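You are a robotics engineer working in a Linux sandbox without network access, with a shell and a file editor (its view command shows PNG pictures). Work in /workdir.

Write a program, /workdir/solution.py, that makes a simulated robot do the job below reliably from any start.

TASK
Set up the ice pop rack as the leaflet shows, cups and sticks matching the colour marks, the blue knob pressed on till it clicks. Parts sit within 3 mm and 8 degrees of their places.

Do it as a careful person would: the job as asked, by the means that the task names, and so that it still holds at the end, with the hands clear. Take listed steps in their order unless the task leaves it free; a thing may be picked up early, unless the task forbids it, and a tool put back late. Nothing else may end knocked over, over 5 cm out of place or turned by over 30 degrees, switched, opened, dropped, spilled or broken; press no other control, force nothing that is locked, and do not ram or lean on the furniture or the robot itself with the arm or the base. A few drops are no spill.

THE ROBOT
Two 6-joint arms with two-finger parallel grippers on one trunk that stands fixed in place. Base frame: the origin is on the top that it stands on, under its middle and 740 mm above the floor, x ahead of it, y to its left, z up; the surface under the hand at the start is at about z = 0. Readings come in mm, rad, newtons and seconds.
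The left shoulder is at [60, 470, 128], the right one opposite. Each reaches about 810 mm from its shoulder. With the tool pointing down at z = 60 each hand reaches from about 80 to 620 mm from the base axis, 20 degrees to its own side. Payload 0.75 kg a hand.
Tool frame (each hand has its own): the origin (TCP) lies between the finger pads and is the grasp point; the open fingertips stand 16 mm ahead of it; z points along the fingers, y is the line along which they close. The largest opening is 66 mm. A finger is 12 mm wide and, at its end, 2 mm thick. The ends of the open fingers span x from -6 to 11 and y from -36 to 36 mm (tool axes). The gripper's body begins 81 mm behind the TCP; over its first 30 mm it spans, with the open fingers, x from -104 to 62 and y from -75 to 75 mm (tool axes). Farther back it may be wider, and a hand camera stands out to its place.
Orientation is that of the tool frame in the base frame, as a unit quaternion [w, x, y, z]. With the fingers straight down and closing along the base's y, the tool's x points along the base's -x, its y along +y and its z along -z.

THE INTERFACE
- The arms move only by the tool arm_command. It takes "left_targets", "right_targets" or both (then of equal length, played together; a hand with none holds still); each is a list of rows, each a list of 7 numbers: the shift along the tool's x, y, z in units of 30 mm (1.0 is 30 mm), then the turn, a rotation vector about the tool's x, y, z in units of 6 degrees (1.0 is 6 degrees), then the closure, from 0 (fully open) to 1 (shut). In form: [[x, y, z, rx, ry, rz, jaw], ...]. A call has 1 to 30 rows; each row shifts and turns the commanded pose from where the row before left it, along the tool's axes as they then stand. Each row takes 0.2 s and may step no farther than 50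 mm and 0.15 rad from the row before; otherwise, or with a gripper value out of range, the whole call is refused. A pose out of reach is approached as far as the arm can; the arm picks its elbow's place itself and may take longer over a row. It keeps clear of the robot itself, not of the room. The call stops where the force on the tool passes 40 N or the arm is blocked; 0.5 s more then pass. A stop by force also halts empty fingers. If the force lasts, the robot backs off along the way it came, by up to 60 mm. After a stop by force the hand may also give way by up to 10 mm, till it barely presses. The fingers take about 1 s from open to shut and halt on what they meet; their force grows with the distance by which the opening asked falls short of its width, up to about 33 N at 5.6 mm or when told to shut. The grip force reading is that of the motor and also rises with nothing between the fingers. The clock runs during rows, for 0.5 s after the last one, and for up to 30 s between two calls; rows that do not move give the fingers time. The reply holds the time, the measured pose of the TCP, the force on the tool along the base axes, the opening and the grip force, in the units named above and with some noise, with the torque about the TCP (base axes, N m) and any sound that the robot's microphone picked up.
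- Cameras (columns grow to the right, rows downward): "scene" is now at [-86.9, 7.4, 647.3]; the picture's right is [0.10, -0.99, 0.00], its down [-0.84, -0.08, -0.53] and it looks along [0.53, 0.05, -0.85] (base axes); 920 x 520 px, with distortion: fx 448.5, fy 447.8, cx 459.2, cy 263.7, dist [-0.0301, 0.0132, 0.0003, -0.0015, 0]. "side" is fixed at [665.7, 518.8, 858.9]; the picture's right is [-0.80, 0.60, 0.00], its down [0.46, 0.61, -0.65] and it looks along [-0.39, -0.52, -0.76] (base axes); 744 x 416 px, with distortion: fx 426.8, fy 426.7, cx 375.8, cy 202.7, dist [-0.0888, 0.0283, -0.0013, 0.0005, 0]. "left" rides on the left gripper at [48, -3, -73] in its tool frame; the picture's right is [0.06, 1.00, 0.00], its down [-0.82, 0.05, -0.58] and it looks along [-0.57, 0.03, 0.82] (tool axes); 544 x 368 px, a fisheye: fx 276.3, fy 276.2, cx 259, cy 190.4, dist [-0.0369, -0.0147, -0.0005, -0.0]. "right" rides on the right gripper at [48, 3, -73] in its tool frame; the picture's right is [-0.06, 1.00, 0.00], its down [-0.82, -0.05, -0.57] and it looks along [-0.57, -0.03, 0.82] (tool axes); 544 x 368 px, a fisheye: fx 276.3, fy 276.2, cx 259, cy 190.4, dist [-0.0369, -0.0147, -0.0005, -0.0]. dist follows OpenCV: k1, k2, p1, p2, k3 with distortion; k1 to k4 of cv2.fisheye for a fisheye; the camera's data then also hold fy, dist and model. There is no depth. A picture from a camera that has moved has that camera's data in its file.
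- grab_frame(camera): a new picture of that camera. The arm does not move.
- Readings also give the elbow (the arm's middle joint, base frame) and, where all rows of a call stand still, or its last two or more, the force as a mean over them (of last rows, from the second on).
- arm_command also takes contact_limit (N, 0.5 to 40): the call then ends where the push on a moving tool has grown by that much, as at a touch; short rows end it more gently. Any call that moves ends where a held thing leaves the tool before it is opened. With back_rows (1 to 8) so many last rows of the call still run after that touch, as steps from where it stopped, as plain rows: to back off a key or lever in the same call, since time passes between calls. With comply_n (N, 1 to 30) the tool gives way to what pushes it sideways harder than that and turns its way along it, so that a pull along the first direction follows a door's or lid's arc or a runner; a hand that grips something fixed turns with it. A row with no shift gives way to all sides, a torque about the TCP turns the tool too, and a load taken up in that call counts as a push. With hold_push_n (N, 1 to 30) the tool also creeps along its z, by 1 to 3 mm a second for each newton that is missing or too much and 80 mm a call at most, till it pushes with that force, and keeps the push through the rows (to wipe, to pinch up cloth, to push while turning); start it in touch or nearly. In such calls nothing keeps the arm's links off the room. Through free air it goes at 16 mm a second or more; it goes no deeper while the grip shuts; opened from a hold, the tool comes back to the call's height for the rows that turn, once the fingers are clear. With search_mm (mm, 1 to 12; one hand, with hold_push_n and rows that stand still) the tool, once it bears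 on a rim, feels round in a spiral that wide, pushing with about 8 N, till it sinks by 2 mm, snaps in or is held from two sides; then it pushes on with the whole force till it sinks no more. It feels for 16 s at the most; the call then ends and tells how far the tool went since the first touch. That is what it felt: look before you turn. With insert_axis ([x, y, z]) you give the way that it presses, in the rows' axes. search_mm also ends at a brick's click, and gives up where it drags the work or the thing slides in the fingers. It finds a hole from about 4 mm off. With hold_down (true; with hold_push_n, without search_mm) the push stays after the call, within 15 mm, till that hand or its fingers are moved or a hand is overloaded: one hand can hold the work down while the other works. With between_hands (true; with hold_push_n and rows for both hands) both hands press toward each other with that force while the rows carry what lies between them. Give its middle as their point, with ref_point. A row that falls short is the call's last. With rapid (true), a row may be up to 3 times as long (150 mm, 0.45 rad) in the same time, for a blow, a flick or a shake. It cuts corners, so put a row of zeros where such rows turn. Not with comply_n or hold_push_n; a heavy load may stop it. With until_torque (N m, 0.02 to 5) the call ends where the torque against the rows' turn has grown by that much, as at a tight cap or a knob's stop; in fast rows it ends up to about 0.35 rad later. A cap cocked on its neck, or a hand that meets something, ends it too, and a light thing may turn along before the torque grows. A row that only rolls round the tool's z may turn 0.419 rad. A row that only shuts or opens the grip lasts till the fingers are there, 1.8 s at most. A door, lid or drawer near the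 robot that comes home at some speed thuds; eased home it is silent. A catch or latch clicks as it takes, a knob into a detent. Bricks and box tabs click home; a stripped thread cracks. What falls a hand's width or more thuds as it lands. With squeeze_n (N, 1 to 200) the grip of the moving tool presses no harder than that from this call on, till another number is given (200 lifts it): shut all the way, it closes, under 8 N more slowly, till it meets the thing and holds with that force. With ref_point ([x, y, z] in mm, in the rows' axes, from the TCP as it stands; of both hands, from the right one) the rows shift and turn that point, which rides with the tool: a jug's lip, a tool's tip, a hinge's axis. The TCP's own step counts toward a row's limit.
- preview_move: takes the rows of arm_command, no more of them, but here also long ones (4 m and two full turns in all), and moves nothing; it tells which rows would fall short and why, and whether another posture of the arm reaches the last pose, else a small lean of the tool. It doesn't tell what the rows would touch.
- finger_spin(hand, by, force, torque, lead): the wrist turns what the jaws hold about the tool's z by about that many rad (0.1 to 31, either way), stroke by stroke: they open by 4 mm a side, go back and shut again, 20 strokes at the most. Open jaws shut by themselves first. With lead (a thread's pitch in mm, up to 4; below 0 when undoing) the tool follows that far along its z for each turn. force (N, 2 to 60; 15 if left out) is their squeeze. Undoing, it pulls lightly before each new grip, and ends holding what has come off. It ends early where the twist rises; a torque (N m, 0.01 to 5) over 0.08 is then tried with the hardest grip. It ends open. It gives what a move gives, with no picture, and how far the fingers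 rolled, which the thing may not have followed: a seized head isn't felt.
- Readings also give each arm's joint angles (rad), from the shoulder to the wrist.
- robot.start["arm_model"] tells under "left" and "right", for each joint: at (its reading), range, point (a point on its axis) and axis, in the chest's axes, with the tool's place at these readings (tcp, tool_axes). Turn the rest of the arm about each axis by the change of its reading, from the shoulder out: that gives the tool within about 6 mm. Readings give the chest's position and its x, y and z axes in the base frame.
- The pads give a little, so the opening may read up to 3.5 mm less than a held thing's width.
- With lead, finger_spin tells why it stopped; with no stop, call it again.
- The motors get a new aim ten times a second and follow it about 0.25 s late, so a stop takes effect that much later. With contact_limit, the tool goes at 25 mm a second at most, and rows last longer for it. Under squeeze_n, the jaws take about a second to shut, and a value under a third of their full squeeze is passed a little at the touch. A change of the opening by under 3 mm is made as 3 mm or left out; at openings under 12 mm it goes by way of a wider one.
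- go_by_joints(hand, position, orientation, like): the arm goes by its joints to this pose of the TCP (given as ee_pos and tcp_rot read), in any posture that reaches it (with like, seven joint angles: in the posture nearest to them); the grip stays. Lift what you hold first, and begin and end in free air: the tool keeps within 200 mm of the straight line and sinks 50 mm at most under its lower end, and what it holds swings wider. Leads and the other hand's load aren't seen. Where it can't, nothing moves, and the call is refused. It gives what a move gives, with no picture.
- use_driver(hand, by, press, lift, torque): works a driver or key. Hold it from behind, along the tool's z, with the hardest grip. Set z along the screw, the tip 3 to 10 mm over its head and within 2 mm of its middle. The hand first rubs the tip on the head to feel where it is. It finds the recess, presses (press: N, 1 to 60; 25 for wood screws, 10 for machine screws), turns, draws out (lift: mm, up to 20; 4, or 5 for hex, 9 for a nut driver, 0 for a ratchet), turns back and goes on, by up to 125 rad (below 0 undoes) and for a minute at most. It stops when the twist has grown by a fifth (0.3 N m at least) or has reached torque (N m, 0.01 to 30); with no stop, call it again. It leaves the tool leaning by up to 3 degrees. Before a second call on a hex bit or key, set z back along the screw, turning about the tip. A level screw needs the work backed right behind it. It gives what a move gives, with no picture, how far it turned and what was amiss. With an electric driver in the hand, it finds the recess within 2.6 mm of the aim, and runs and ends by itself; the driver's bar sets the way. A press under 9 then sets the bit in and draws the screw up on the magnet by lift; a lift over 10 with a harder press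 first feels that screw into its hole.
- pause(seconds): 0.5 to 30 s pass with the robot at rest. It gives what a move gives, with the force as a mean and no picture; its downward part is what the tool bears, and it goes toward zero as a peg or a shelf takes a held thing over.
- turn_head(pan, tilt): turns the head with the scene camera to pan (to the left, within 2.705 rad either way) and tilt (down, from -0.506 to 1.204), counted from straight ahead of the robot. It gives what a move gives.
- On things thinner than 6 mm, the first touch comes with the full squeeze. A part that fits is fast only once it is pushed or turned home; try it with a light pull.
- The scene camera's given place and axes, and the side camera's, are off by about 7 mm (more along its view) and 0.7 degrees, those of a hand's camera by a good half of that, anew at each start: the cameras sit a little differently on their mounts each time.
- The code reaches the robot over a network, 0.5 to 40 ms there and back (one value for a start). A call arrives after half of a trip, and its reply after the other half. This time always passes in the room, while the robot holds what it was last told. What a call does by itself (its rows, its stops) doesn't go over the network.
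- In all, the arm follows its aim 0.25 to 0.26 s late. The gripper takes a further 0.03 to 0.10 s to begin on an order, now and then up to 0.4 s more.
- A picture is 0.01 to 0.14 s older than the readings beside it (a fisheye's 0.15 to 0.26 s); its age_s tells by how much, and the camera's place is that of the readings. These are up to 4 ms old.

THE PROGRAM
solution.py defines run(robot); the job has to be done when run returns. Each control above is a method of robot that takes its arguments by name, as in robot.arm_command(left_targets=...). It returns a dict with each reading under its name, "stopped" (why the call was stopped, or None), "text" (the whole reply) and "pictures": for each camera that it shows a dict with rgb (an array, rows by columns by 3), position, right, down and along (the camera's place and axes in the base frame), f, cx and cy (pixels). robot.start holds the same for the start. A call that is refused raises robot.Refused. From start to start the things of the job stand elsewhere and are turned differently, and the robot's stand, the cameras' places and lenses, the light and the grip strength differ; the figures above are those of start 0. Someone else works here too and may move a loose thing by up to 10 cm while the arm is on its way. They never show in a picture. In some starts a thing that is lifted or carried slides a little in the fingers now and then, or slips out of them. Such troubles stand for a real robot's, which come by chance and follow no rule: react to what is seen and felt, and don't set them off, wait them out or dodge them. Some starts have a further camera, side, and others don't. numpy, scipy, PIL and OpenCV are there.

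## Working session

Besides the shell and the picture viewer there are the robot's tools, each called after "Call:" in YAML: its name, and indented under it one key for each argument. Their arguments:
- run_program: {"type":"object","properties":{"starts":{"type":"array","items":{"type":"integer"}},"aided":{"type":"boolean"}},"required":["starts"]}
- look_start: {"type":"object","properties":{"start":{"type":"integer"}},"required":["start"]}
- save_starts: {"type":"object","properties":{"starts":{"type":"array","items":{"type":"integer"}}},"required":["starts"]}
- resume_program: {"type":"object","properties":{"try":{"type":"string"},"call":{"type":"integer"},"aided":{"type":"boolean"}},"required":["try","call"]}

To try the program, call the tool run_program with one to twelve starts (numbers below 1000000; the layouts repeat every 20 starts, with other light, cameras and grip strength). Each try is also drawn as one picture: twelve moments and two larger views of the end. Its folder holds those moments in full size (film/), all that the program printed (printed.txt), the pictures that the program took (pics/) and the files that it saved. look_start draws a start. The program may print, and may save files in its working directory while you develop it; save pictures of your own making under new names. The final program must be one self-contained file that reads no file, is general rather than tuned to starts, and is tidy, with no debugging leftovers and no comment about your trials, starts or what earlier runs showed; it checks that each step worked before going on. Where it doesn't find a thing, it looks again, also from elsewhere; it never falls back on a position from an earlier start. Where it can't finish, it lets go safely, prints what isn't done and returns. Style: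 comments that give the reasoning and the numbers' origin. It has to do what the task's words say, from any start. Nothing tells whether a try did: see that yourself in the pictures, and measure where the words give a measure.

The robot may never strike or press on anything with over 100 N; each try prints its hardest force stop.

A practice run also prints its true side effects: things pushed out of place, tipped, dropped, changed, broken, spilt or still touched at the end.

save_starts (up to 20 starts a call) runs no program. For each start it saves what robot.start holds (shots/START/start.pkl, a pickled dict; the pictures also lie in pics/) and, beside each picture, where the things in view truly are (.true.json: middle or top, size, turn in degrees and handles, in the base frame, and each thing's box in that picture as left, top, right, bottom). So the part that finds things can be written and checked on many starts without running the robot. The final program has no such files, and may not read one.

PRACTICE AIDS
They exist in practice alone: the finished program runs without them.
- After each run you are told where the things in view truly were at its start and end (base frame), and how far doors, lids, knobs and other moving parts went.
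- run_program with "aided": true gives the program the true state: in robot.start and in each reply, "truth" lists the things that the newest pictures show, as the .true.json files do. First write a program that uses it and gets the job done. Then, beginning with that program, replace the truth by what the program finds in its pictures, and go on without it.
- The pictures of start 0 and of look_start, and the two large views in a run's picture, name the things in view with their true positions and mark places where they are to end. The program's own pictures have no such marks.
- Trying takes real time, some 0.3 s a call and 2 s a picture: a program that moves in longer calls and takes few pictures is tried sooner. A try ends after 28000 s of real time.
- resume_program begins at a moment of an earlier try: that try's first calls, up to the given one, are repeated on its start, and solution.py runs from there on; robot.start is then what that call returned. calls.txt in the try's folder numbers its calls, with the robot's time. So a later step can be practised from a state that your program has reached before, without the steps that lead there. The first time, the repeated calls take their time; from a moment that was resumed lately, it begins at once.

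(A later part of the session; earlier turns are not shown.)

Call:
run_program:
  starts: [80,81,82,83,84,85,87,91,94,96,98,99]

```text
start 80: the program ran to its end; ended at 716 s after 496 calls; force stops 0; side effects: none; picture: runs/023_start80/film.png
truly, at the start (base frame, mm): red ice pop cup middle [451.0, 313.0, 37.0], turned -137.0 degrees; red ice pop stick middle [272.0, -384.0, 48.0], turned -85.0 degrees; yellow ice pop cup middle [302.0, 429.0, 37.0], turned -114.0 degrees; yellow ice pop stick middle [386.0, -274.0, 48.0], turned -74.0 degrees; green ice pop cup middle [188.0, 78.0, 37.0], turned -176.0 degrees; green ice pop stick middle [264.0, -280.0, 48.0], turned -85.0 degrees; yellow ice pop cup middle [441.0, 155.0, 37.0], turned -13.0 degrees; yellow ice pop stick middle [268.0, -332.0, 48.0], turned -85.0 degrees; green ice pop cup middle [75.0, 130.0, 37.0], turned 174.0 degrees; green ice pop stick middle [415.0, -374.0, 48.0], turned -74.0 degrees; red ice pop cup middle [426.0, -13.0, 37.0], turned 140.0 degrees; red ice pop stick middle [401.0, -324.0, 48.0], turned -74.0 degrees; stick guide middle [174.0, -119.0, 18.0], turned -91.0 degrees; lock knob middle [406.0, -128.0, 13.0], turned -142.0 degrees; stick rest middle [268.0, -332.0, 31.0], turned -85.0 degrees; stick rest middle [401.0, -324.0, 31.0], turned -74.0 degrees
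truly, at the end (base frame, mm): red ice pop cup middle [331.0, 57.0, 49.0], turned 90.0 degrees; red ice pop stick middle [331.0, -159.0, 80.0], turned -90.0 degrees; yellow ice pop cup middle [331.0, 19.0, 49.0], turned 90.0 degrees; yellow ice pop stick middle [330.0, 19.0, 80.0], turned -90.0 degrees; green ice pop cup middle [330.0, -121.0, 49.0], turned 90.0 degrees; green ice pop stick middle [330.0, -19.0, 80.0], turned -90.0 degrees; yellow ice pop cup middle [330.0, -83.0, 49.0], turned -90.0 degrees; yellow ice pop stick middle [329.0, -83.0, 80.0], turned -90.0 degrees; green ice pop cup middle [330.0, -18.0, 49.0], turned 89.0 degrees; green ice pop stick middle [331.0, -121.0, 80.0], turned 90.0 degrees; red ice pop cup middle [329.0, -159.0, 49.0], turned -90.0 degrees; red ice pop stick middle [329.0, 58.0, 80.0], turned 91.0 degrees; stick guide middle [330.0, -50.0, 90.0], turned -90.0 degrees; lock knob middle [330.0, -50.0, 108.0], turned 108.0 degrees; stick rest middle [268.0, -331.0, 31.0], turned -85.0 degrees; stick rest middle [401.0, -324.0, 31.0], turned -74.0 degrees
The rack is set up.

start 81: the program ran to its end; ended at 775 s after 546 calls; force stops 0; side effects: none; picture: runs/023_start81/film.png
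truly, at the start (base frame, mm): red ice pop cup middle [209.0, 390.0, 37.0], turned 65.0 degrees; red ice pop stick middle [247.0, -370.0, 48.0], turned -123.0 degrees; yellow ice pop cup middle [124.0, 175.0, 37.0], turned 30.0 degrees; yellow ice pop stick middle [478.0, -230.0, 48.0], turned -102.0 degrees; green ice pop cup middle [305.0, 396.0, 37.0], turned -47.0 degrees; green ice pop stick middle [303.0, -283.0, 48.0], turned -123.0 degrees; yellow ice pop cup middle [169.0, 261.0, 37.0], turned 73.0 degrees; yellow ice pop stick middle [275.0, -326.0, 48.0], turned -123.0 degrees; green ice pop cup middle [129.0, 78.0, 37.0], turned -172.0 degrees; green ice pop stick middle [457.0, -331.0, 48.0], turned -102.0 degrees; red ice pop cup middle [486.0, 11.0, 37.0], turned -59.0 degrees; red ice pop stick middle [468.0, -280.0, 48.0], turned -102.0 degrees; stick guide middle [237.0, -54.0, 18.0], turned -98.0 degrees; lock knob middle [111.0, 2.0, 13.0], turned 6.0 degrees; cup rest middle [385.0, 255.0, 33.0], turned -90.0 degrees; cup rest middle [270.0, 255.0, 33.0], turned -90.0 degrees
truly, at the end (base frame, mm): red ice pop cup middle [380.0, 59.0, 49.0], turned 90.0 degrees; red ice pop stick middle [380.0, -159.0, 80.0], turned -90.0 degrees; yellow ice pop cup middle [381.0, -83.0, 49.0], turned -90.0 degrees; yellow ice pop stick middle [379.0, 19.0, 80.0], turned -90.0 degrees; green ice pop cup middle [380.0, -18.0, 49.0], turned -91.0 degrees; green ice pop stick middle [379.0, -18.0, 80.0], turned -89.0 degrees; yellow ice pop cup middle [380.0, 21.0, 49.0], turned 90.0 degrees; yellow ice pop stick middle [379.0, -82.0, 80.0], turned -90.0 degrees; green ice pop cup middle [380.0, -120.0, 49.0], turned 91.0 degrees; green ice pop stick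 middle [380.0, -121.0, 80.0], turned -90.0 degrees; red ice pop cup middle [381.0, -159.0, 49.0], turned 90.0 degrees; red ice pop stick middle [379.0, 58.0, 80.0], turned -89.0 degrees; stick guide middle [379.0, -50.0, 90.0], turned -90.0 degrees; lock knob middle [380.0, -50.0, 108.0], turned -18.0 degrees; stick rest middle [275.0, -327.0, 31.0], turned -123.0 degrees; cup rest middle [270.0, 255.0, 33.0], turned -90.0 degrees
The rack is set up.

start 82: the program ran to its end; ended at 707 s after 524 calls; force stops 0; side effects: none; picture: runs/023_start82/film.png
truly, at the start (base frame, mm): red ice pop cup middle [144.0, 19.0, 37.0], turned 144.0 degrees; red ice pop stick middle [297.0, -425.0, 48.0], turned -96.0 degrees; yellow ice pop cup middle [140.0, 308.0, 37.0], turned -103.0 degrees; yellow ice pop stick middle [480.0, -240.0, 48.0], turned -102.0 degrees; green ice pop cup middle [492.0, 144.0, 37.0], turned -107.0 degrees; green ice pop stick middle [307.0, -322.0, 48.0], turned -96.0 degrees; yellow ice pop cup middle [339.0, 420.0, 37.0], turned 98.0 degrees; yellow ice pop stick middle [302.0, -373.0, 48.0], turned -96.0 degrees; green ice pop cup middle [177.0, 134.0, 37.0], turned 150.0 degrees; green ice pop stick middle [459.0, -342.0, 48.0], turned -102.0 degrees; red ice pop cup middle [480.0, -13.0, 37.0], turned 171.0 degrees; red ice pop stick middle [470.0, -291.0, 48.0], turned -102.0 degrees; stick guide middle [268.0, -41.0, 18.0], turned -93.0 degrees; lock knob middle [429.0, -414.0, 13.0], turned 104.0 degrees; cup rest middle [385.0, 255.0, 33.0], turned -90.0 degrees; stick rest middle [302.0, -373.0, 31.0], turned -96.0 degrees
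truly, at the end (base frame, mm): red ice pop cup middle [381.0, 58.0, 49.0], turned 90.0 degrees; red ice pop stick middle [380.0, -160.0, 80.0], turned -90.0 degrees; yellow ice pop cup middle [380.0, -83.0, 49.0], turned 90.0 degrees; yellow ice pop stick middle [381.0, 19.0, 80.0], turned -91.0 degrees; green ice pop cup middle [379.0, -18.0, 49.0], turned -89.0 degrees; green ice pop stick middle [381.0, -20.0, 80.0], turned -90.0 degrees; yellow ice pop cup middle [381.0, 19.0, 49.0], turned 90.0 degrees; yellow ice pop stick middle [381.0, -83.0, 80.0], turned -90.0 degrees; green ice pop cup middle [380.0, -121.0, 49.0], turned 90.0 degrees; green ice pop stick middle [381.0, -122.0, 80.0], turned -89.0 degrees; red ice pop cup middle [380.0, -158.0, 49.0], turned -90.0 degrees; red ice pop stick middle [381.0, 57.0, 80.0], turned -90.0 degrees; stick guide middle [381.0, -51.0, 90.0], turned -90.0 degrees; lock knob middle [380.0, -50.0, 108.0], turned 104.0 degrees; stick rest middle [299.0, -373.0, 31.0], turned -96.0 degrees; cup rest middle [270.0, 255.0, 33.0], turned -90.0 degrees
The rack is set up.

start 83: the program ran to its end; ended at 1008 s after 734 calls; force stops 0; side effects: none; picture: runs/023_start83/film.png
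truly, at the start (base frame, mm): red ice pop cup middle [195.0, 329.0, 37.0], turned 173.0 degrees; red ice pop stick middle [253.0, -317.0, 48.0], turned -111.0 degrees; yellow ice pop cup middle [153.0, 166.0, 37.0], turned -55.0 degrees; yellow ice pop stick middle [548.0, -204.0, 48.0], turned -105.0 degrees; green ice pop cup middle [485.0, 44.0, 37.0], turned -133.0 degrees; green ice pop stick middle [290.0, -220.0, 48.0], turned -111.0 degrees; yellow ice pop cup middle [454.0, 241.0, 13.0], turned 36.0 degrees; yellow ice pop stick middle [272.0, -269.0, 48.0], turned -111.0 degrees; green ice pop cup middle [475.0, 361.0, 37.0], turned 72.0 degrees; green ice pop stick middle [521.0, -304.0, 48.0], turned -105.0 degrees; red ice pop cup middle [52.0, 151.0, 37.0], turned -28.0 degrees; red ice pop stick middle [534.0, -254.0, 48.0], turned -105.0 degrees; stick guide middle [274.0, 15.0, 18.0], turned -89.0 degrees; lock knob middle [417.0, -162.0, 13.0], turned -159.0 degrees; stick rest middle [272.0, -269.0, 31.0], turned -111.0 degrees; wooden rest middle [274.0, 15.0, 7.0], turned -89.0 degrees
truly, at the end (base frame, mm): red ice pop cup middle [380.0, 158.0, 49.0], turned 89.0 degrees; red ice pop stick middle [380.0, -59.0, 80.0], turned -89.0 degrees; yellow ice pop cup middle [380.0, 18.0, 49.0], turned -90.0 degrees; yellow ice pop stick middle [381.0, 120.0, 80.0], turned -91.0 degrees; green ice pop cup middle [380.0, -20.0, 49.0], turned -90.0 degrees; green ice pop stick middle [381.0, 81.0, 80.0], turned -88.0 degrees; yellow ice pop cup middle [380.0, 120.0, 49.0], turned -90.0 degrees; yellow ice pop stick middle [382.0, 18.0, 80.0], turned -90.0 degrees; green ice pop cup middle [380.0, 82.0, 49.0], turned -91.0 degrees; green ice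 pop stick middle [381.0, -21.0, 80.0], turned -90.0 degrees; red ice pop cup middle [380.0, -58.0, 49.0], turned 89.0 degrees; red ice pop stick middle [382.0, 157.0, 80.0], turned -90.0 degrees; stick guide middle [381.0, 49.0, 90.0], turned -90.0 degrees; lock knob middle [380.0, 50.0, 108.0], turned -135.0 degrees; cup rest middle [270.0, 355.0, 33.0], turned -90.0 degrees; cup rest middle [385.0, 355.0, 33.0], turned -90.0 degrees
The rack is set up.

start 84: the program ran to its end; ended at 624 s after 446 calls; force stops 0; side effects: none; picture: runs/023_start84/film.png
truly, at the start (base frame, mm): red ice pop cup middle [438.0, 83.0, 37.0], turned -40.0 degrees; red ice pop stick middle [209.0, -369.0, 48.0], turned -76.0 degrees; yellow ice pop cup middle [225.0, 492.0, 37.0], turned -168.0 degrees; yellow ice pop stick middle [323.0, -219.0, 48.0], turned -91.0 degrees; green ice pop cup middle [101.0, 53.0, 37.0], turned -172.0 degrees; green ice pop stick middle [184.0, -268.0, 48.0], turned -76.0 degrees; yellow ice pop cup middle [410.0, 169.0, 37.0], turned -167.0 degrees; yellow ice pop stick middle [197.0, -319.0, 48.0], turned -76.0 degrees; green ice pop cup middle [59.0, 176.0, 37.0], turned 38.0 degrees; green ice pop stick middle [322.0, -323.0, 48.0], turned -91.0 degrees; red ice pop cup middle [264.0, 177.0, 37.0], turned -54.0 degrees; red ice pop stick middle [322.0, -271.0, 48.0], turned -91.0 degrees; stick guide middle [191.0, -13.0, 18.0], turned -90.0 degrees; lock knob middle [415.0, -46.0, 13.0], turned -124.0 degrees; stick rest middle [322.0, -271.0, 31.0], turned -91.0 degrees; stick rest middle [197.0, -319.0, 31.0], turned -76.0 degrees
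truly, at the end (base frame, mm): red ice pop cup middle [330.0, -108.0, 49.0], turned -90.0 degrees; red ice pop stick middle [329.0, -110.0, 80.0], turned -90.0 degrees; yellow ice pop cup middle [331.0, 69.0, 49.0], turned 90.0 degrees; yellow ice pop stick middle [329.0, 69.0, 80.0], turned -90.0 degrees; green ice pop cup middle [329.0, -71.0, 49.0], turned -90.0 degrees; green ice pop stick middle [330.0, 31.0, 80.0], turned -90.0 degrees; yellow ice pop cup middle [331.0, -33.0, 49.0], turned 90.0 degrees; yellow ice pop stick middle [329.0, -34.0, 80.0], turned -90.0 degrees; green ice pop cup middle [331.0, 32.0, 49.0], turned 90.0 degrees; green ice pop stick middle [330.0, -72.0, 80.0], turned -90.0 degrees; red ice pop cup middle [329.0, 108.0, 49.0], turned -90.0 degrees; red ice pop stick middle [330.0, 108.0, 80.0], turned -90.0 degrees; stick guide middle [329.0, -1.0, 90.0], turned -90.0 degrees; lock knob middle [330.0, 0.0, 108.0], turned 168.0 degrees; stick rest middle [195.0, -319.0, 31.0], turned -76.0 degrees; cup rest middle [220.0, 305.0, 33.0], turned -90.0 degrees
The rack is set up.

start 85: the program ran to its end; ended at 742 s after 522 calls; force stops 0; side effects: none; picture: runs/023_start85/film.png
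truly, at the start (base frame, mm): red ice pop cup middle [128.0, 89.0, 37.0], turned 120.0 degrees; red ice pop stick middle [289.0, -338.0, 48.0], turned -79.0 degrees; yellow ice pop cup middle [486.0, 125.0, 37.0], turned 2.0 degrees; yellow ice pop stick middle [416.0, -301.0, 48.0], turned -78.0 degrees; green ice pop cup middle [311.0, 434.0, 37.0], turned -157.0 degrees; green ice pop stick middle [269.0, -236.0, 48.0], turned -79.0 degrees; yellow ice pop cup middle [586.0, 212.0, 37.0], turned -157.0 degrees; yellow ice pop stick middle [279.0, -287.0, 48.0], turned -79.0 degrees; green ice pop cup middle [184.0, 251.0, 41.0], turned -107.0 degrees; green ice pop stick middle [438.0, -403.0, 48.0], turned -78.0 degrees; red ice pop cup middle [157.0, -101.0, 37.0], turned -166.0 degrees; red ice pop stick middle [427.0, -352.0, 48.0], turned -78.0 degrees; stick guide middle [242.0, -28.0, 18.0], turned -83.0 degrees; lock knob middle [465.0, -139.0, 13.0], turned 104.0 degrees; stick rest middle [279.0, -287.0, 31.0], turned -79.0 degrees; stick rest middle [427.0, -352.0, 31.0], turned -78.0 degrees
truly, at the end (base frame, mm): red ice pop cup middle [379.0, 58.0, 49.0], turned 90.0 degrees; red ice pop stick middle [381.0, 58.0, 80.0], turned 90.0 degrees; yellow ice pop cup middle [381.0, -82.0, 49.0], turned -90.0 degrees; yellow ice pop stick middle [380.0, -83.0, 80.0], turned -89.0 degrees; green ice pop cup middle [380.0, -18.0, 49.0], turned 89.0 degrees; green ice pop stick middle [381.0, -19.0, 80.0], turned -90.0 degrees; yellow ice pop cup middle [381.0, 20.0, 49.0], turned 90.0 degrees; yellow ice pop stick middle [380.0, 20.0, 80.0], turned -90.0 degrees; green ice pop cup middle [379.0, -121.0, 49.0], turned -90.0 degrees; green ice pop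 stick middle [380.0, -121.0, 80.0], turned 91.0 degrees; red ice pop cup middle [380.0, -159.0, 49.0], turned -90.0 degrees; red ice pop stick middle [381.0, -160.0, 80.0], turned -89.0 degrees; stick guide middle [380.0, -51.0, 90.0], turned -90.0 degrees; lock knob middle [380.0, -50.0, 108.0], turned 16.0 degrees; stick rest middle [279.0, -287.0, 31.0], turned -79.0 degrees; stick rest middle [427.0, -351.0, 31.0], turned -77.0 degrees
The rack is set up.

start 87: the program ran to its end; ended at 664 s after 490 calls; force stops 0; side effects: none; picture: runs/023_start87/film.png
truly, at the start (base frame, mm): red ice pop cup middle [268.0, 420.0, 37.0], turned 27.0 degrees; red ice pop stick middle [248.0, -483.0, 48.0], turned -103.0 degrees; yellow ice pop cup middle [129.0, 157.0, 37.0], turned -132.0 degrees; yellow ice pop stick middle [429.0, -284.0, 48.0], turned -102.0 degrees; green ice pop cup middle [447.0, -51.0, 37.0], turned 151.0 degrees; green ice pop stick middle [271.0, -382.0, 48.0], turned -103.0 degrees; yellow ice pop cup middle [486.0, 200.0, 37.0], turned 19.0 degrees; yellow ice pop stick middle [259.0, -433.0, 48.0], turned -103.0 degrees; green ice pop cup middle [341.0, 364.0, 37.0], turned 23.0 degrees; green ice pop stick middle [407.0, -386.0, 48.0], turned -102.0 degrees; red ice pop cup middle [430.0, -183.0, 37.0], turned 134.0 degrees; red ice pop stick middle [418.0, -335.0, 48.0], turned -102.0 degrees; stick guide middle [195.0, -58.0, 18.0], turned -77.0 degrees; lock knob middle [70.0, -216.0, 13.0], turned 18.0 degrees; cup rest middle [335.0, 205.0, 33.0], turned -90.0 degrees; cup rest middle [220.0, 205.0, 33.0], turned -90.0 degrees
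truly, at the end (base frame, mm): red ice pop cup middle [331.0, 8.0, 49.0], turned -90.0 degrees; red ice pop stick middle [329.0, -208.0, 80.0], turned -89.0 degrees; yellow ice pop cup middle [329.0, -131.0, 49.0], turned 90.0 degrees; yellow ice pop stick middle [329.0, -32.0, 80.0], turned -91.0 degrees; green ice pop cup middle [330.0, -170.0, 49.0], turned 90.0 degrees; green ice pop stick middle [329.0, -70.0, 80.0], turned -90.0 degrees; yellow ice pop cup middle [330.0, -30.0, 49.0], turned -91.0 degrees; yellow ice pop stick middle [329.0, -134.0, 80.0], turned -90.0 degrees; green ice pop cup middle [329.0, -67.0, 49.0], turned 90.0 degrees; green ice pop stick middle [328.0, -171.0, 80.0], turned -91.0 degrees; red ice pop cup middle [330.0, -208.0, 49.0], turned -90.0 degrees; red ice pop stick middle [329.0, 7.0, 80.0], turned -89.0 degrees; stick guide middle [329.0, -101.0, 90.0], turned -90.0 degrees; lock knob middle [330.0, -100.0, 108.0], turned -27.0 degrees; stick rest middle [258.0, -433.0, 31.0], turned -101.0 degrees; stick rest middle [417.0, -335.0, 31.0], turned -102.0 degrees
The rack is set up.

start 91: the program ran to its end; ended at 657 s after 445 calls; force stops 0; side effects: none; picture: runs/023_start91/film.png
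truly, at the start (base frame, mm): red ice pop cup middle [361.0, 136.0, 38.0], turned -92.0 degrees; red ice pop stick middle [277.0, -380.0, 48.0], turned -103.0 degrees; yellow ice pop cup middle [346.0, 454.0, 37.0], turned -71.0 degrees; yellow ice pop stick middle [413.0, -334.0, 48.0], turned -75.0 degrees; green ice pop cup middle [485.0, -15.0, 37.0], turned -123.0 degrees; green ice pop stick middle [301.0, -279.0, 48.0], turned -103.0 degrees; yellow ice pop cup middle [160.0, 338.0, 37.0], turned -178.0 degrees; yellow ice pop stick middle [289.0, -330.0, 48.0], turned -103.0 degrees; green ice pop cup middle [121.0, 116.0, 37.0], turned 56.0 degrees; green ice pop stick middle [440.0, -435.0, 48.0], turned -75.0 degrees; red ice pop cup middle [471.0, 140.0, 37.0], turned 165.0 degrees; red ice pop stick middle [426.0, -385.0, 48.0], turned -75.0 degrees; stick guide middle [263.0, -65.0, 18.0], turned -95.0 degrees; lock knob middle [488.0, -110.0, 13.0], turned -147.0 degrees; stick rest middle [289.0, -330.0, 31.0], turned -103.0 degrees; wooden rest middle [263.0, -65.0, 7.0], turned -95.0 degrees
truly, at the end (base frame, mm): red ice pop cup middle [381.0, -158.0, 49.0], turned 90.0 degrees; red ice pop stick middle [381.0, 58.0, 80.0], turned -92.0 degrees; yellow ice pop cup middle [381.0, 19.0, 49.0], turned -90.0 degrees; yellow ice pop stick middle [381.0, -82.0, 80.0], turned -89.0 degrees; green ice pop cup middle [380.0, -120.0, 49.0], turned -90.0 degrees; green ice pop stick middle [380.0, -19.0, 80.0], turned -90.0 degrees; yellow ice pop cup middle [381.0, -82.0, 49.0], turned -90.0 degrees; yellow ice pop stick middle [382.0, 20.0, 80.0], turned -91.0 degrees; green ice pop cup middle [380.0, -18.0, 49.0], turned 89.0 degrees; green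 ice pop stick middle [381.0, -121.0, 80.0], turned 90.0 degrees; red ice pop cup middle [380.0, 58.0, 49.0], turned 89.0 degrees; red ice pop stick middle [382.0, -159.0, 80.0], turned 90.0 degrees; stick guide middle [381.0, -51.0, 90.0], turned -90.0 degrees; lock knob middle [380.0, -50.0, 108.0], turned 144.0 degrees; stick rest middle [289.0, -330.0, 31.0], turned -103.0 degrees; stick rest middle [426.0, -385.0, 31.0], turned -75.0 degrees
The rack is set up.

start 94: the program ran to its end; ended at 808 s after 604 calls; force stops 0; side effects: none; picture: runs/023_start94/film.png
truly, at the start (base frame, mm): red ice pop cup middle [446.0, 42.0, 37.0], turned -46.0 degrees; red ice pop stick middle [277.0, -347.0, 48.0], turned -90.0 degrees; yellow ice pop cup middle [485.0, 421.0, 37.0], turned 11.0 degrees; yellow ice pop stick middle [410.0, -211.0, 48.0], turned -80.0 degrees; green ice pop cup middle [421.0, 247.0, 37.0], turned -13.0 degrees; green ice pop stick middle [277.0, -243.0, 48.0], turned -90.0 degrees; yellow ice pop cup middle [408.0, 544.0, 37.0], turned 175.0 degrees; yellow ice pop stick middle [277.0, -295.0, 48.0], turned -90.0 degrees; green ice pop cup middle [91.0, 83.0, 37.0], turned -2.0 degrees; green ice pop stick middle [428.0, -314.0, 48.0], turned -80.0 degrees; red ice pop cup middle [8.0, 277.0, 37.0], turned -49.0 degrees; red ice pop stick middle [419.0, -263.0, 48.0], turned -80.0 degrees; stick guide middle [214.0, 15.0, 18.0], turned -87.0 degrees; lock knob middle [110.0, -60.0, 13.0], turned 59.0 degrees; stick rest middle [419.0, -263.0, 31.0], turned -80.0 degrees; stick rest middle [277.0, -295.0, 31.0], turned -90.0 degrees
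truly, at the end (base frame, mm): red ice pop cup middle [331.0, -59.0, 49.0], turned -90.0 degrees; red ice pop stick middle [329.0, -59.0, 80.0], turned -90.0 degrees; yellow ice pop cup middle [331.0, 17.0, 49.0], turned -90.0 degrees; yellow ice pop stick middle [330.0, 120.0, 80.0], turned -90.0 degrees; green ice pop cup middle [330.0, 82.0, 49.0], turned -90.0 degrees; green ice pop stick middle [330.0, 81.0, 80.0], turned -90.0 degrees; yellow ice pop cup middle [330.0, 120.0, 49.0], turned 90.0 degrees; yellow ice pop stick middle [331.0, 18.0, 80.0], turned -90.0 degrees; green ice pop cup middle [331.0, -21.0, 49.0], turned -90.0 degrees; green ice pop stick middle [330.0, -21.0, 80.0], turned -90.0 degrees; red ice pop cup middle [331.0, 158.0, 49.0], turned -90.0 degrees; red ice pop stick middle [330.0, 158.0, 80.0], turned -86.0 degrees; stick guide middle [330.0, 49.0, 90.0], turned -90.0 degrees; lock knob middle [330.0, 50.0, 108.0], turned 83.0 degrees; cup rest middle [220.0, 355.0, 33.0], turned -90.0 degrees; cup rest middle [335.0, 355.0, 33.0], turned -90.0 degrees
The rack is set up.

start 96: the program ran to its end; ended at 749 s after 530 calls; force stops 0; side effects: none; picture: runs/023_start96/film.png
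truly, at the start (base frame, mm): red ice pop cup middle [483.0, 229.0, 37.0], turned -80.0 degrees; red ice pop stick middle [227.0, -319.0, 48.0], turned -91.0 degrees; yellow ice pop cup middle [165.0, 257.0, 37.0], turned 28.0 degrees; yellow ice pop stick middle [540.0, -176.0, 48.0], turned -87.0 degrees; green ice pop cup middle [465.0, -77.0, 37.0], turned -169.0 degrees; green ice pop stick middle [229.0, -215.0, 48.0], turned -91.0 degrees; yellow ice pop cup middle [489.0, 330.0, 37.0], turned -2.0 degrees; yellow ice pop stick middle [228.0, -267.0, 48.0], turned -91.0 degrees; green ice pop cup middle [469.0, 481.0, 37.0], turned 113.0 degrees; green ice pop stick middle [546.0, -280.0, 48.0], turned -87.0 degrees; red ice pop cup middle [154.0, 161.0, 37.0], turned -116.0 degrees; red ice pop stick middle [543.0, -228.0, 48.0], turned -87.0 degrees; stick guide middle [255.0, 50.0, 18.0], turned -90.0 degrees; lock knob middle [320.0, -32.0, 13.0], turned 8.0 degrees; wooden rest middle [255.0, 50.0, 7.0], turned -90.0 degrees; stick rest middle [228.0, -267.0, 31.0], turned -91.0 degrees
truly, at the end (base frame, mm): red ice pop cup middle [380.0, 159.0, 49.0], turned -90.0 degrees; red ice pop stick middle [380.0, -59.0, 80.0], turned -90.0 degrees; yellow ice pop cup middle [379.0, 19.0, 49.0], turned 90.0 degrees; yellow ice pop stick middle [379.0, 120.0, 80.0], turned -90.0 degrees; green ice pop cup middle [380.0, -20.0, 49.0], turned -89.0 degrees; green ice pop stick middle [379.0, 82.0, 80.0], turned -90.0 degrees; yellow ice pop cup middle [380.0, 121.0, 49.0], turned -90.0 degrees; yellow ice pop stick middle [380.0, 17.0, 80.0], turned -90.0 degrees; green ice pop cup middle [380.0, 82.0, 49.0], turned 89.0 degrees; green ice pop stick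 middle [380.0, -21.0, 80.0], turned -90.0 degrees; red ice pop cup middle [380.0, -59.0, 49.0], turned -90.0 degrees; red ice pop stick middle [380.0, 158.0, 80.0], turned -90.0 degrees; stick guide middle [379.0, 49.0, 90.0], turned -90.0 degrees; lock knob middle [380.0, 50.0, 108.0], turned -36.0 degrees; cup rest middle [270.0, 355.0, 33.0], turned -90.0 degrees; cup rest middle [385.0, 355.0, 33.0], turned -90.0 degrees
The rack is set up.

start 98: the program ran to its end; ended at 745 s after 537 calls; force stops 0; side effects: none; picture: runs/023_start98/film.png
truly, at the start (base frame, mm): red ice pop cup middle [479.0, 366.0, 37.0], turned -19.0 degrees; red ice pop stick middle [326.0, -325.0, 48.0], turned -78.0 degrees; yellow ice pop cup middle [127.0, 155.0, 37.0], turned -27.0 degrees; yellow ice pop stick middle [429.0, -214.0, 48.0], turned -89.0 degrees; green ice pop cup middle [261.0, 509.0, 37.0], turned 83.0 degrees; green ice pop stick middle [305.0, -223.0, 48.0], turned -78.0 degrees; yellow ice pop cup middle [506.0, 138.0, 37.0], turned 108.0 degrees; yellow ice pop stick middle [315.0, -274.0, 48.0], turned -78.0 degrees; green ice pop cup middle [149.0, 281.0, 37.0], turned 172.0 degrees; green ice pop stick middle [430.0, -318.0, 48.0], turned -89.0 degrees; red ice pop cup middle [413.0, 234.0, 38.0], turned 96.0 degrees; red ice pop stick middle [429.0, -266.0, 48.0], turned -89.0 degrees; stick guide middle [251.0, 67.0, 18.0], turned -91.0 degrees; lock knob middle [165.0, -213.0, 13.0], turned -177.0 degrees; stick rest middle [315.0, -274.0, 31.0], turned -78.0 degrees; stick rest middle [429.0, -266.0, 31.0], turned -89.0 degrees
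truly, at the end (base frame, mm): red ice pop cup middle [379.0, 159.0, 49.0], turned -90.0 degrees; red ice pop stick middle [379.0, -58.0, 80.0], turned -90.0 degrees; yellow ice pop cup middle [379.0, 121.0, 49.0], turned -90.0 degrees; yellow ice pop stick middle [380.0, 120.0, 80.0], turned -91.0 degrees; green ice pop cup middle [380.0, 83.0, 49.0], turned -90.0 degrees; green ice pop stick middle [381.0, 82.0, 80.0], turned -90.0 degrees; yellow ice pop cup middle [379.0, 19.0, 49.0], turned 90.0 degrees; yellow ice pop stick middle [380.0, 19.0, 80.0], turned -89.0 degrees; green ice pop cup middle [379.0, -19.0, 49.0], turned -90.0 degrees; green ice pop stick middle [381.0, -19.0, 80.0], turned -90.0 degrees; red ice pop cup middle [381.0, -59.0, 49.0], turned -90.0 degrees; red ice pop stick middle [381.0, 158.0, 80.0], turned -90.0 degrees; stick guide middle [380.0, 50.0, 90.0], turned -90.0 degrees; lock knob middle [380.0, 50.0, 108.0], turned 139.0 degrees; cup rest middle [270.0, 355.0, 33.0], turned -90.0 degrees; cup rest middle [385.0, 356.0, 33.0], turned -90.0 degrees
The rack is set up.

start 99: the program ran to its end; ended at 891 s after 679 calls; force stops 0; side effects: none; picture: runs/023_start99/film.png
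truly, at the start (base frame, mm): red ice pop cup middle [493.0, 225.0, 37.0], turned -144.0 degrees; red ice pop stick middle [325.0, -341.0, 48.0], turned -81.0 degrees; yellow ice pop cup middle [123.0, 13.0, 37.0], turned -12.0 degrees; yellow ice pop stick middle [473.0, -246.0, 48.0], turned -98.0 degrees; green ice pop cup middle [450.0, 116.0, 37.0], turned -110.0 degrees; green ice pop stick middle [309.0, -238.0, 48.0], turned -81.0 degrees; yellow ice pop cup middle [191.0, 301.0, 37.0], turned -5.0 degrees; yellow ice pop stick middle [317.0, -290.0, 48.0], turned -81.0 degrees; green ice pop cup middle [230.0, 466.0, 37.0], turned 34.0 degrees; green ice pop stick middle [458.0, -349.0, 48.0], turned -98.0 degrees; red ice pop cup middle [143.0, 218.0, 37.0], turned -18.0 degrees; red ice pop stick middle [465.0, -297.0, 48.0], turned -98.0 degrees; stick guide middle [244.0, 20.0, 18.0], turned -94.0 degrees; lock knob middle [503.0, 3.0, 13.0], turned -123.0 degrees; stick rest middle [317.0, -290.0, 31.0], turned -81.0 degrees; cup rest middle [385.0, 305.0, 33.0], turned -90.0 degrees
truly, at the end (base frame, mm): red ice pop cup middle [380.0, 108.0, 49.0], turned 90.0 degrees; red ice pop stick middle [380.0, -109.0, 80.0], turned -90.0 degrees; yellow ice pop cup middle [381.0, -32.0, 49.0], turned -90.0 degrees; yellow ice pop stick middle [380.0, 70.0, 80.0], turned -90.0 degrees; green ice pop cup middle [381.0, -70.0, 49.0], turned -90.0 degrees; green ice pop stick middle [380.0, 31.0, 80.0], turned -90.0 degrees; yellow ice pop cup middle [379.0, 71.0, 49.0], turned -90.0 degrees; yellow ice pop stick middle [381.0, -33.0, 80.0], turned -92.0 degrees; green ice pop cup middle [381.0, 31.0, 49.0], turned -90.0 degrees; green ice pop stick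 middle [380.0, -70.0, 80.0], turned -92.0 degrees; red ice pop cup middle [380.0, -108.0, 49.0], turned -91.0 degrees; red ice pop stick middle [380.0, 108.0, 80.0], turned -89.0 degrees; stick guide middle [380.0, 0.0, 90.0], turned -90.0 degrees; lock knob middle [380.0, 0.0, 108.0], turned -146.0 degrees; cup rest middle [270.0, 305.0, 33.0], turned -90.0 degrees; stick rest middle [317.0, -289.0, 31.0], turned -81.0 degrees
The rack is set up.
```

```bash
cd /workdir; python dev/t_trouble.py 23
```

```text
# 023_start80 16 stages 1 held back [496 716s]
   [184 281s] the red cup [424.52 -18.51 36.36] -108 [('left', 52, 20, 0.2), ('right', 52, 10, 1.3)]
          NOT TAKEN: seen off by [ 1.47 4.56 0.13 0.04 -0.68 0.54] | seen off by [ 0. 0.1 -0.49 -0.08 -0.15 0.05] | at grasp [ 3.32 -2.65 3.48 -0.84 -0.5 -0.14]
# 023_start81 18 stages 3 held back [546 775s]
   [172 278s] the red cup [483.08 6.27 37. ] -108 [('left', 52, 20, 0.6), ('right', 52, 0, 1.0)]
          NOT TAKEN: seen off by [ 0.71 -1.02 0.37 -0.28 -0.19 2.19] | seen off by [-0.1 -0.01 0.15 -0.01 -0.51 0.05] | at grasp [-0.43 1.09 1.6 0.12 0.12 -0.27]
   [271 434s] the knob [107.32 0.23 15.14] 0 [('right', 26, 10, 0.0)]
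          NOT TAKEN: seen off by [-2.51 0.57 0.93 -0.11 -0.01 0. ] | seen off by [-0.07 -0.41 -0.43 -0.45 0.02 -0. ] | at grasp [ 0.42 0.48 1.24 0.12 -0.13 0.07] | width 0.00 [-0.28 0.27 1.96 0.04 0.13 0.02]
   [282 451s] the knob [109.9 0.24 15.63] 0 [('right', 26, 10, 0.2)]
          NOT TAKEN: seen off by [ 64.24 -23.34 -2.73 -0.07 0.37 -0. ]
# 023_start82 15 stages 2 held back [524 707s]
# 023_start83 19 stages 12 held back [734 1008s]
   [63 129s] the yellow cup [149.65 41.82 12.3 ] 70 [('right', 52, -40, 5.0)]
          held back 10 times
# 023_start84 14 stages 0 held back [446 624s]
# 023_start85 16 stages 2 held back [522 742s]
   [275 408s] the knob [ 467.49 -141.41 12.01] 0 [('right', 26, 80, 0.3), ('right', 26, 30, 4.8)]
          NOT TAKEN: seen off by [ -1.51 13.81 0.12 -71.87 0.06 -0.04]
# 023_start87 14 stages 3 held back [490 664s]
# 023_start91 15 stages 0 held back [445 657s]
# 023_start94 16 stages 7 held back [604 808s]
   [537 733s] the red stick [ 272.92 -344.1 46.65] -108 [('right', 24, 10, 0.3)]
          held back 3 times
# 023_start96 16 stages 2 held back [530 749s]
# 023_start98 16 stages 1 held back [537 745s]
# 023_start99 18 stages 11 held back [679 891s]
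   [235 367s] the guide [245.77 27.47 19.58] 0 [('left', 56, 10, 0.2)]
        [245 384s] stop stopped in row 6 (left hand): the held thing left the tool; the commanded pose is now the measured one
        [245 384s] SLIPPED [245.82 21.47 63.4 ]
   [343 513s] the red stick [381.87 -25.25 80.27] 108 [('left', 24, 20, 1.1)]
          held back 3 times
   [408 586s] the yellow stick [ 478.16 -238.76 50.08] 70 [('right', 24, 30, 3.0)]
          held back 7 times
```

```bash
cd /workdir; awk '/\[63 129s\] =====/{f=1} f{print} /=====/{if(f&&n++>=2)exit}' runs/023_start83/notes.txt | grep -v " feel " | cut -c1-170 | sed 's/  */ /g' | head -120
```

```text
[63 129s] ===== the yellow cup [149.65 41.82 12.3 ] 70 [('right', 52, -40, 5.0)]
[66 141s] hover [147.19 41.68 12.78] tilt 83
[66 141s] seen off by [ 1.19 0.39 -1.17 -0. -1.57 -0.61]
[68 143s] near [148.27 42.6 14. ] tilt 83
[68 143s] seen off by [-0.69 -1.12 -0.09 -0.2 1.07 0.32]
[73 149s] at grasp [-0.28 -0.5 0.44 0.3 0.14 -0.3 ]
[74 151s] width 51.00 [-0.96 -2.35 -0.23 -0.28 0.3 -0.17]
[78 163s] grip [-3.42 -0.14 5.39 -0.33 3.69 -0.11] 0.76 0.76
[78 163s] holder [-0.15 0.59 2.44 -0.22 -0.15 -0.15] 0.74 [0.08 0.1 0.17]
[78 163s] aside [0. 0.]
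[80 164s] grip [-0.02 -0.02 -0. -0.29 0.28 -0.12] 0.76 0.76
[80 164s] holder [ 0.49 0.92 1.88 -0.13 -0.35 -0.18] 0.75 [0.08 0.12 0.18]
[80 164s] error [ 0.11 0.65 -1.53 -0.2 0.08 -0.22]
[85 170s] held back [ 0.29 2.06 59.27] [-11.5, -15.4, -0.4]
[86 170s] grip [-0.32 0.07 0.55 0.48 -0.02 0.18] 0.71 0.71
[86 170s] holder [-0.3 0.07 1.28 0.05 -0.2 0.05] 0.76 [0.08 0.09 0.15]
[87 172s] aside [ 0. -1.]
[89 173s] grip [-0.05 0.02 0.08 0.06 0.02 0.05] 0.72 0.72
[89 173s] holder [ 0.03 -0.05 0.68 0.54 -0.21 -0.05] 0.75 [0.09 0.11 0.18]
[89 173s] error [-0.18 0.31 -1.16 0.58 -0.06 0.16]
[94 179s] held back [-0.33 1.24 59.89] [5.3, 7.3, 12.0]
[95 179s] grip [-0.13 -0.02 0.25 0.21 -0.02 0.11] 0.69 0.69
[95 179s] holder [ 0.13 0.88 1.31 0.32 -0.3 -0.14] 0.74 [0.08 0.11 0.16]
[96 181s] aside [ 0.5 -1.5]
[98 182s] grip [ 0.02 0. -0.05 0.14 -0.03 0.04] 0.70 0.70
[98 182s] holder [-0.08 0.45 1.16 -0.03 -0.13 -0.22] 0.74 [0.09 0.11 0.18]
[98 182s] error [-0.04 -0.62 1.05 -0.02 -0.06 -0.17]
[102 186s] held back [ 0.06 1.67 59.26] [11.4, 14.8, 15.1]
[103 186s] grip [-0.16 0.07 0.26 0.51 -0.13 0.14] 0.67 0.67
[103 186s] holder [ 0.28 0.46 1.41 0.7 -0.29 -0.08] 0.75 [0.08 0.1 0.16]
[104 188s] aside [ 1. -2.5]
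[106 189s] grip [-0.02 -0. 0.04 0.21 -0.22 0.13] 0.66 0.66
[106 189s] holder [ 0.5 -0.06 1.16 0.92 -0.39 -0.1 ] 0.75 [0.09 0.11 0.18]
[106 189s] error [ 1.51 -0.36 -0.58 0.49 -0.33 -0.15]
[109 193s] held back [-1.01 1.41 58.93] [8.3, 11.0, 11.3]
[110 193s] grip [-0.11 0.08 0.19 0.06 0.08 -0. ] 0.68 0.73
[110 193s] holder [ 0.02 0.22 1.31 0.73 -0.26 -0.01] 0.74 [0.08 0.1 0.16]
[111 194s] aside [ 1. -3.]
[113 195s] grip [ 0.04 -0.02 -0.07 0.2 -0.21 0.16] 0.66 0.66
[113 195s] holder [ 0.01 -0.65 1.22 0.87 -0.23 -0.04] 0.74 [0.09 0.11 0.18]
[113 195s] error [ 0.81 -1.15 0.14 0.21 -0.16 -0.01]
[118 201s] held back [ 0.47 0.89 58.99] [9.0, 12.3, 15.2]
[119 201s] grip [-0.13 0.07 0.23 -0.16 0.09 -0.06] 0.66 0.66
[119 201s] holder [ 0.08 0.57 1.35 0.44 -0.56 -0.18] 0.73 [0.08 0.1 0.15]
[120 203s] aside [ 0. -3.5]
[125 207s] grip [-0.04 0.04 0.05 0.25 0.11 0.05] 0.66 0.66
[125 207s] holder [ 0.05 -0.12 1.58 0.86 -0.28 -0.03] 0.75 [0.09 0.11 0.18]
[125 207s] error [ 0.71 -1.7 -0.81 0.21 0.06 0.4 ]
[130 213s] held back [-0.52 -0.55 58.64] [-13.1, -19.1, -0.2]
[131 213s] grip [-0.1 0.03 0.22 -0.26 -0.11 -0.01] 0.65 0.65
[131 213s] holder [ 0.03 -0.35 1.48 0.55 -0.29 -0.06] 0.75 [0.08 0.1 0.16]
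[132 215s] aside [ 0. -3.5]
[134 216s] grip [ 0.06 -0.02 -0.12 0.15 0.03 0. ] 0.65 0.65
[134 216s] holder [-0.07 -0.19 1.15 0.7 -0.46 -0.09] 0.75 [0.09 0.11 0.18]
[134 216s] error [ 0.12 0.35 1.07 0.28 -0.46 -0.27]
[138 220s] held back [ 0.74 -3.7 59.37] [3.8, 5.7, 9.2]
[139 220s] grip [ 0.09 -0.07 -0.13 0.2 0.01 0.17] 0.64 0.64
[139 220s] holder [-0.12 0.29 1.26 0.72 -0.38 -0.12] 0.74 [0.08 0.1 0.16]
[140 222s] aside [-4.5 -0.5]
[143 224s] grip [-0.12 0.11 0.2 -0.1 0.09 -0.12] 0.65 0.65
[143 224s] holder [ 0.14 -0.3 1.87 0.83 -0.16 0.05] 0.73 [0.09 0.11 0.18]
[143 224s] error [-0.54 -0.25 2.65 -0.01 0.46 0.22]
[146 228s] held back [-4.45 1.21 58.18] [8.6, 11.6, 11.1]
[147 228s] grip [-0.23 0.11 0.45 -0.29 -0.03 -0.04] 0.65 0.65
[147 228s] holder [ 0.14 0.71 1.29 0.64 -0.16 -0.08] 0.75 [0.08 0.1 0.16]
[148 229s] aside [ 4.5 -0.5]
[150 231s] grip [ 0.05 -0.02 -0.14 0.31 -0.12 0.06] 0.65 0.65
[150 231s] holder [ 0.39 0.89 1.5 -0.15 -0.21 -0.14] 0.76 [0.09 0.11 0.18]
[150 231s] error [-0.01 0.05 -2.68 -0.81 -0.26 -0.34]
[153 234s] held back [ 5.66 0.08 58.72] [12.0, 17.4, 14.4]
[154 234s] grip [ 0.05 -0.07 -0.06 0.03 -0.04 0.07] 0.64 0.65
[154 234s] holder [ 0.12 0.62 1.28 0.21 -0.21 -0.19] 0.75 [0.08 0.11 0.16]
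[155 236s] aside [-2.5 -3.5]
[159 240s] grip [-0.32 0.21 0.61 -0.64 0.06 -0.15] 0.65 0.65
[159 240s] holder [-0.27 -0.06 1.2 0.58 -0.33 -0.01] 0.74 [0.09 0.11 0.18]
[159 240s] error [-1.1 -0.86 0.15 0.2 0.81 0.39]
[164 246s] held back [-0.03 -0.49 57.99] [-1.3, -2.3, 8.8]
[165 246s] grip [ 0.06 0. -0.15 0.31 -0.14 -0.06] 0.65 0.65
[165 246s] holder [ 0.13 -0.13 1.42 0.49 -0.17 -0.08] 0.74 [0.08 0.1 0.16]
[169 255s] grip [ 0.15 -0.23 -1.03 -0.28 0.27 -0.19] 0.71 0.72
[173 260s] set down -0.28
[175 264s] ===== the yellow cup [ 152.14 -221.34 36.73] 70 [('right', 52, 0, 0.0), ('left', 52, 0, 1.0)]
[177 268s] hover [ 156.08 -213.13 37.07] tilt 0
[177 268s] seen off by [ 0.26 -9. -0.7 -0.13 -0.76 -0.31]
[179 269s] near [ 156.14 -213.16 37.18] tilt 0
[179 269s] seen off by [ 0.02 -0.05 0.11 0.08 0.14 -0. ]
[183 274s] at grasp [-1.44 -1.28 0.55 -0.04 -0.12 0.06]
[184 276s] width 51.00 [-1.33 -1.04 1.34 0.11 -0.16 0.06]
[187 282s] grip [-0.07 0. -0.69 0.04 0.64 -0.01] 0.65 0.65
[190 286s] set down 0.84
[192 290s] ===== the yellow cup [147.23 41.29 37.84] 70 [('left', 52, 0, 1.0)]
```

```bash
cd /workdir; ls runs/023_start83 | head -40 | tr '\n' ' '; cat dev/ims.py; python dev/ims.py 2 0.7 23/83:78 23/83:86 23/83:139 23/83:154
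```

```text
calls.txt film film.png log.pkl notes.txt pics printed.txt solution.py states.pkl v0011_cal.jpg v0018_cal.jpg v0018_survey.jpg v0021_hover.jpg v0023_near.jpg v0031_aim.jpg v0033_aim.jpg v0045_check.jpg v0047_hover.jpg v0049_near.jpg v0066_hover.jpg v0068_near.jpg v0078_aim.jpg v0080_aim.jpg v0086_aim.jpg v0089_aim.jpg v0095_aim.jpg v0098_aim.jpg v0103_aim.jpg v0106_aim.jpg v0110_aim.jpg v0113_aim.jpg v0119_aim.jpg v0125_aim.jpg v0131_aim.jpg v0134_aim.jpg v0139_aim.jpg v0143_aim.jpg v0147_aim.jpg v0150_aim.jpg v0154_aim.jpg # python ims.py cols scale RUN/START:CALL ... -> /tmp/a.png of the dev overlays
import sys,glob,cv2,numpy as np
cols,k=int(sys.argv[1]),float(sys.argv[2]);ims=[]
for a in sys.argv[3:]:
    r,c=a.split(':');r,s=r.split('/')
    f=sorted(glob.glob(f'/workdir/runs/{int(r):03d}_start{s}/v{int(c):04d}_*.jpg'))[0];im=cv2.imread(f)
    im=cv2.resize(im,(int(1088*k),int(736*k)),interpolation=cv2.INTER_AREA);cv2.putText(im,a,(5,20),0,.6,(255,255,255),2);ims.append(im)
while len(ims)%cols: ims.append(ims[0]*0)
cv2.imwrite('/tmp/a.png',np.vstack([np.hstack(ims[i:i+cols]) for i in range(0,len(ims),cols)]))
```

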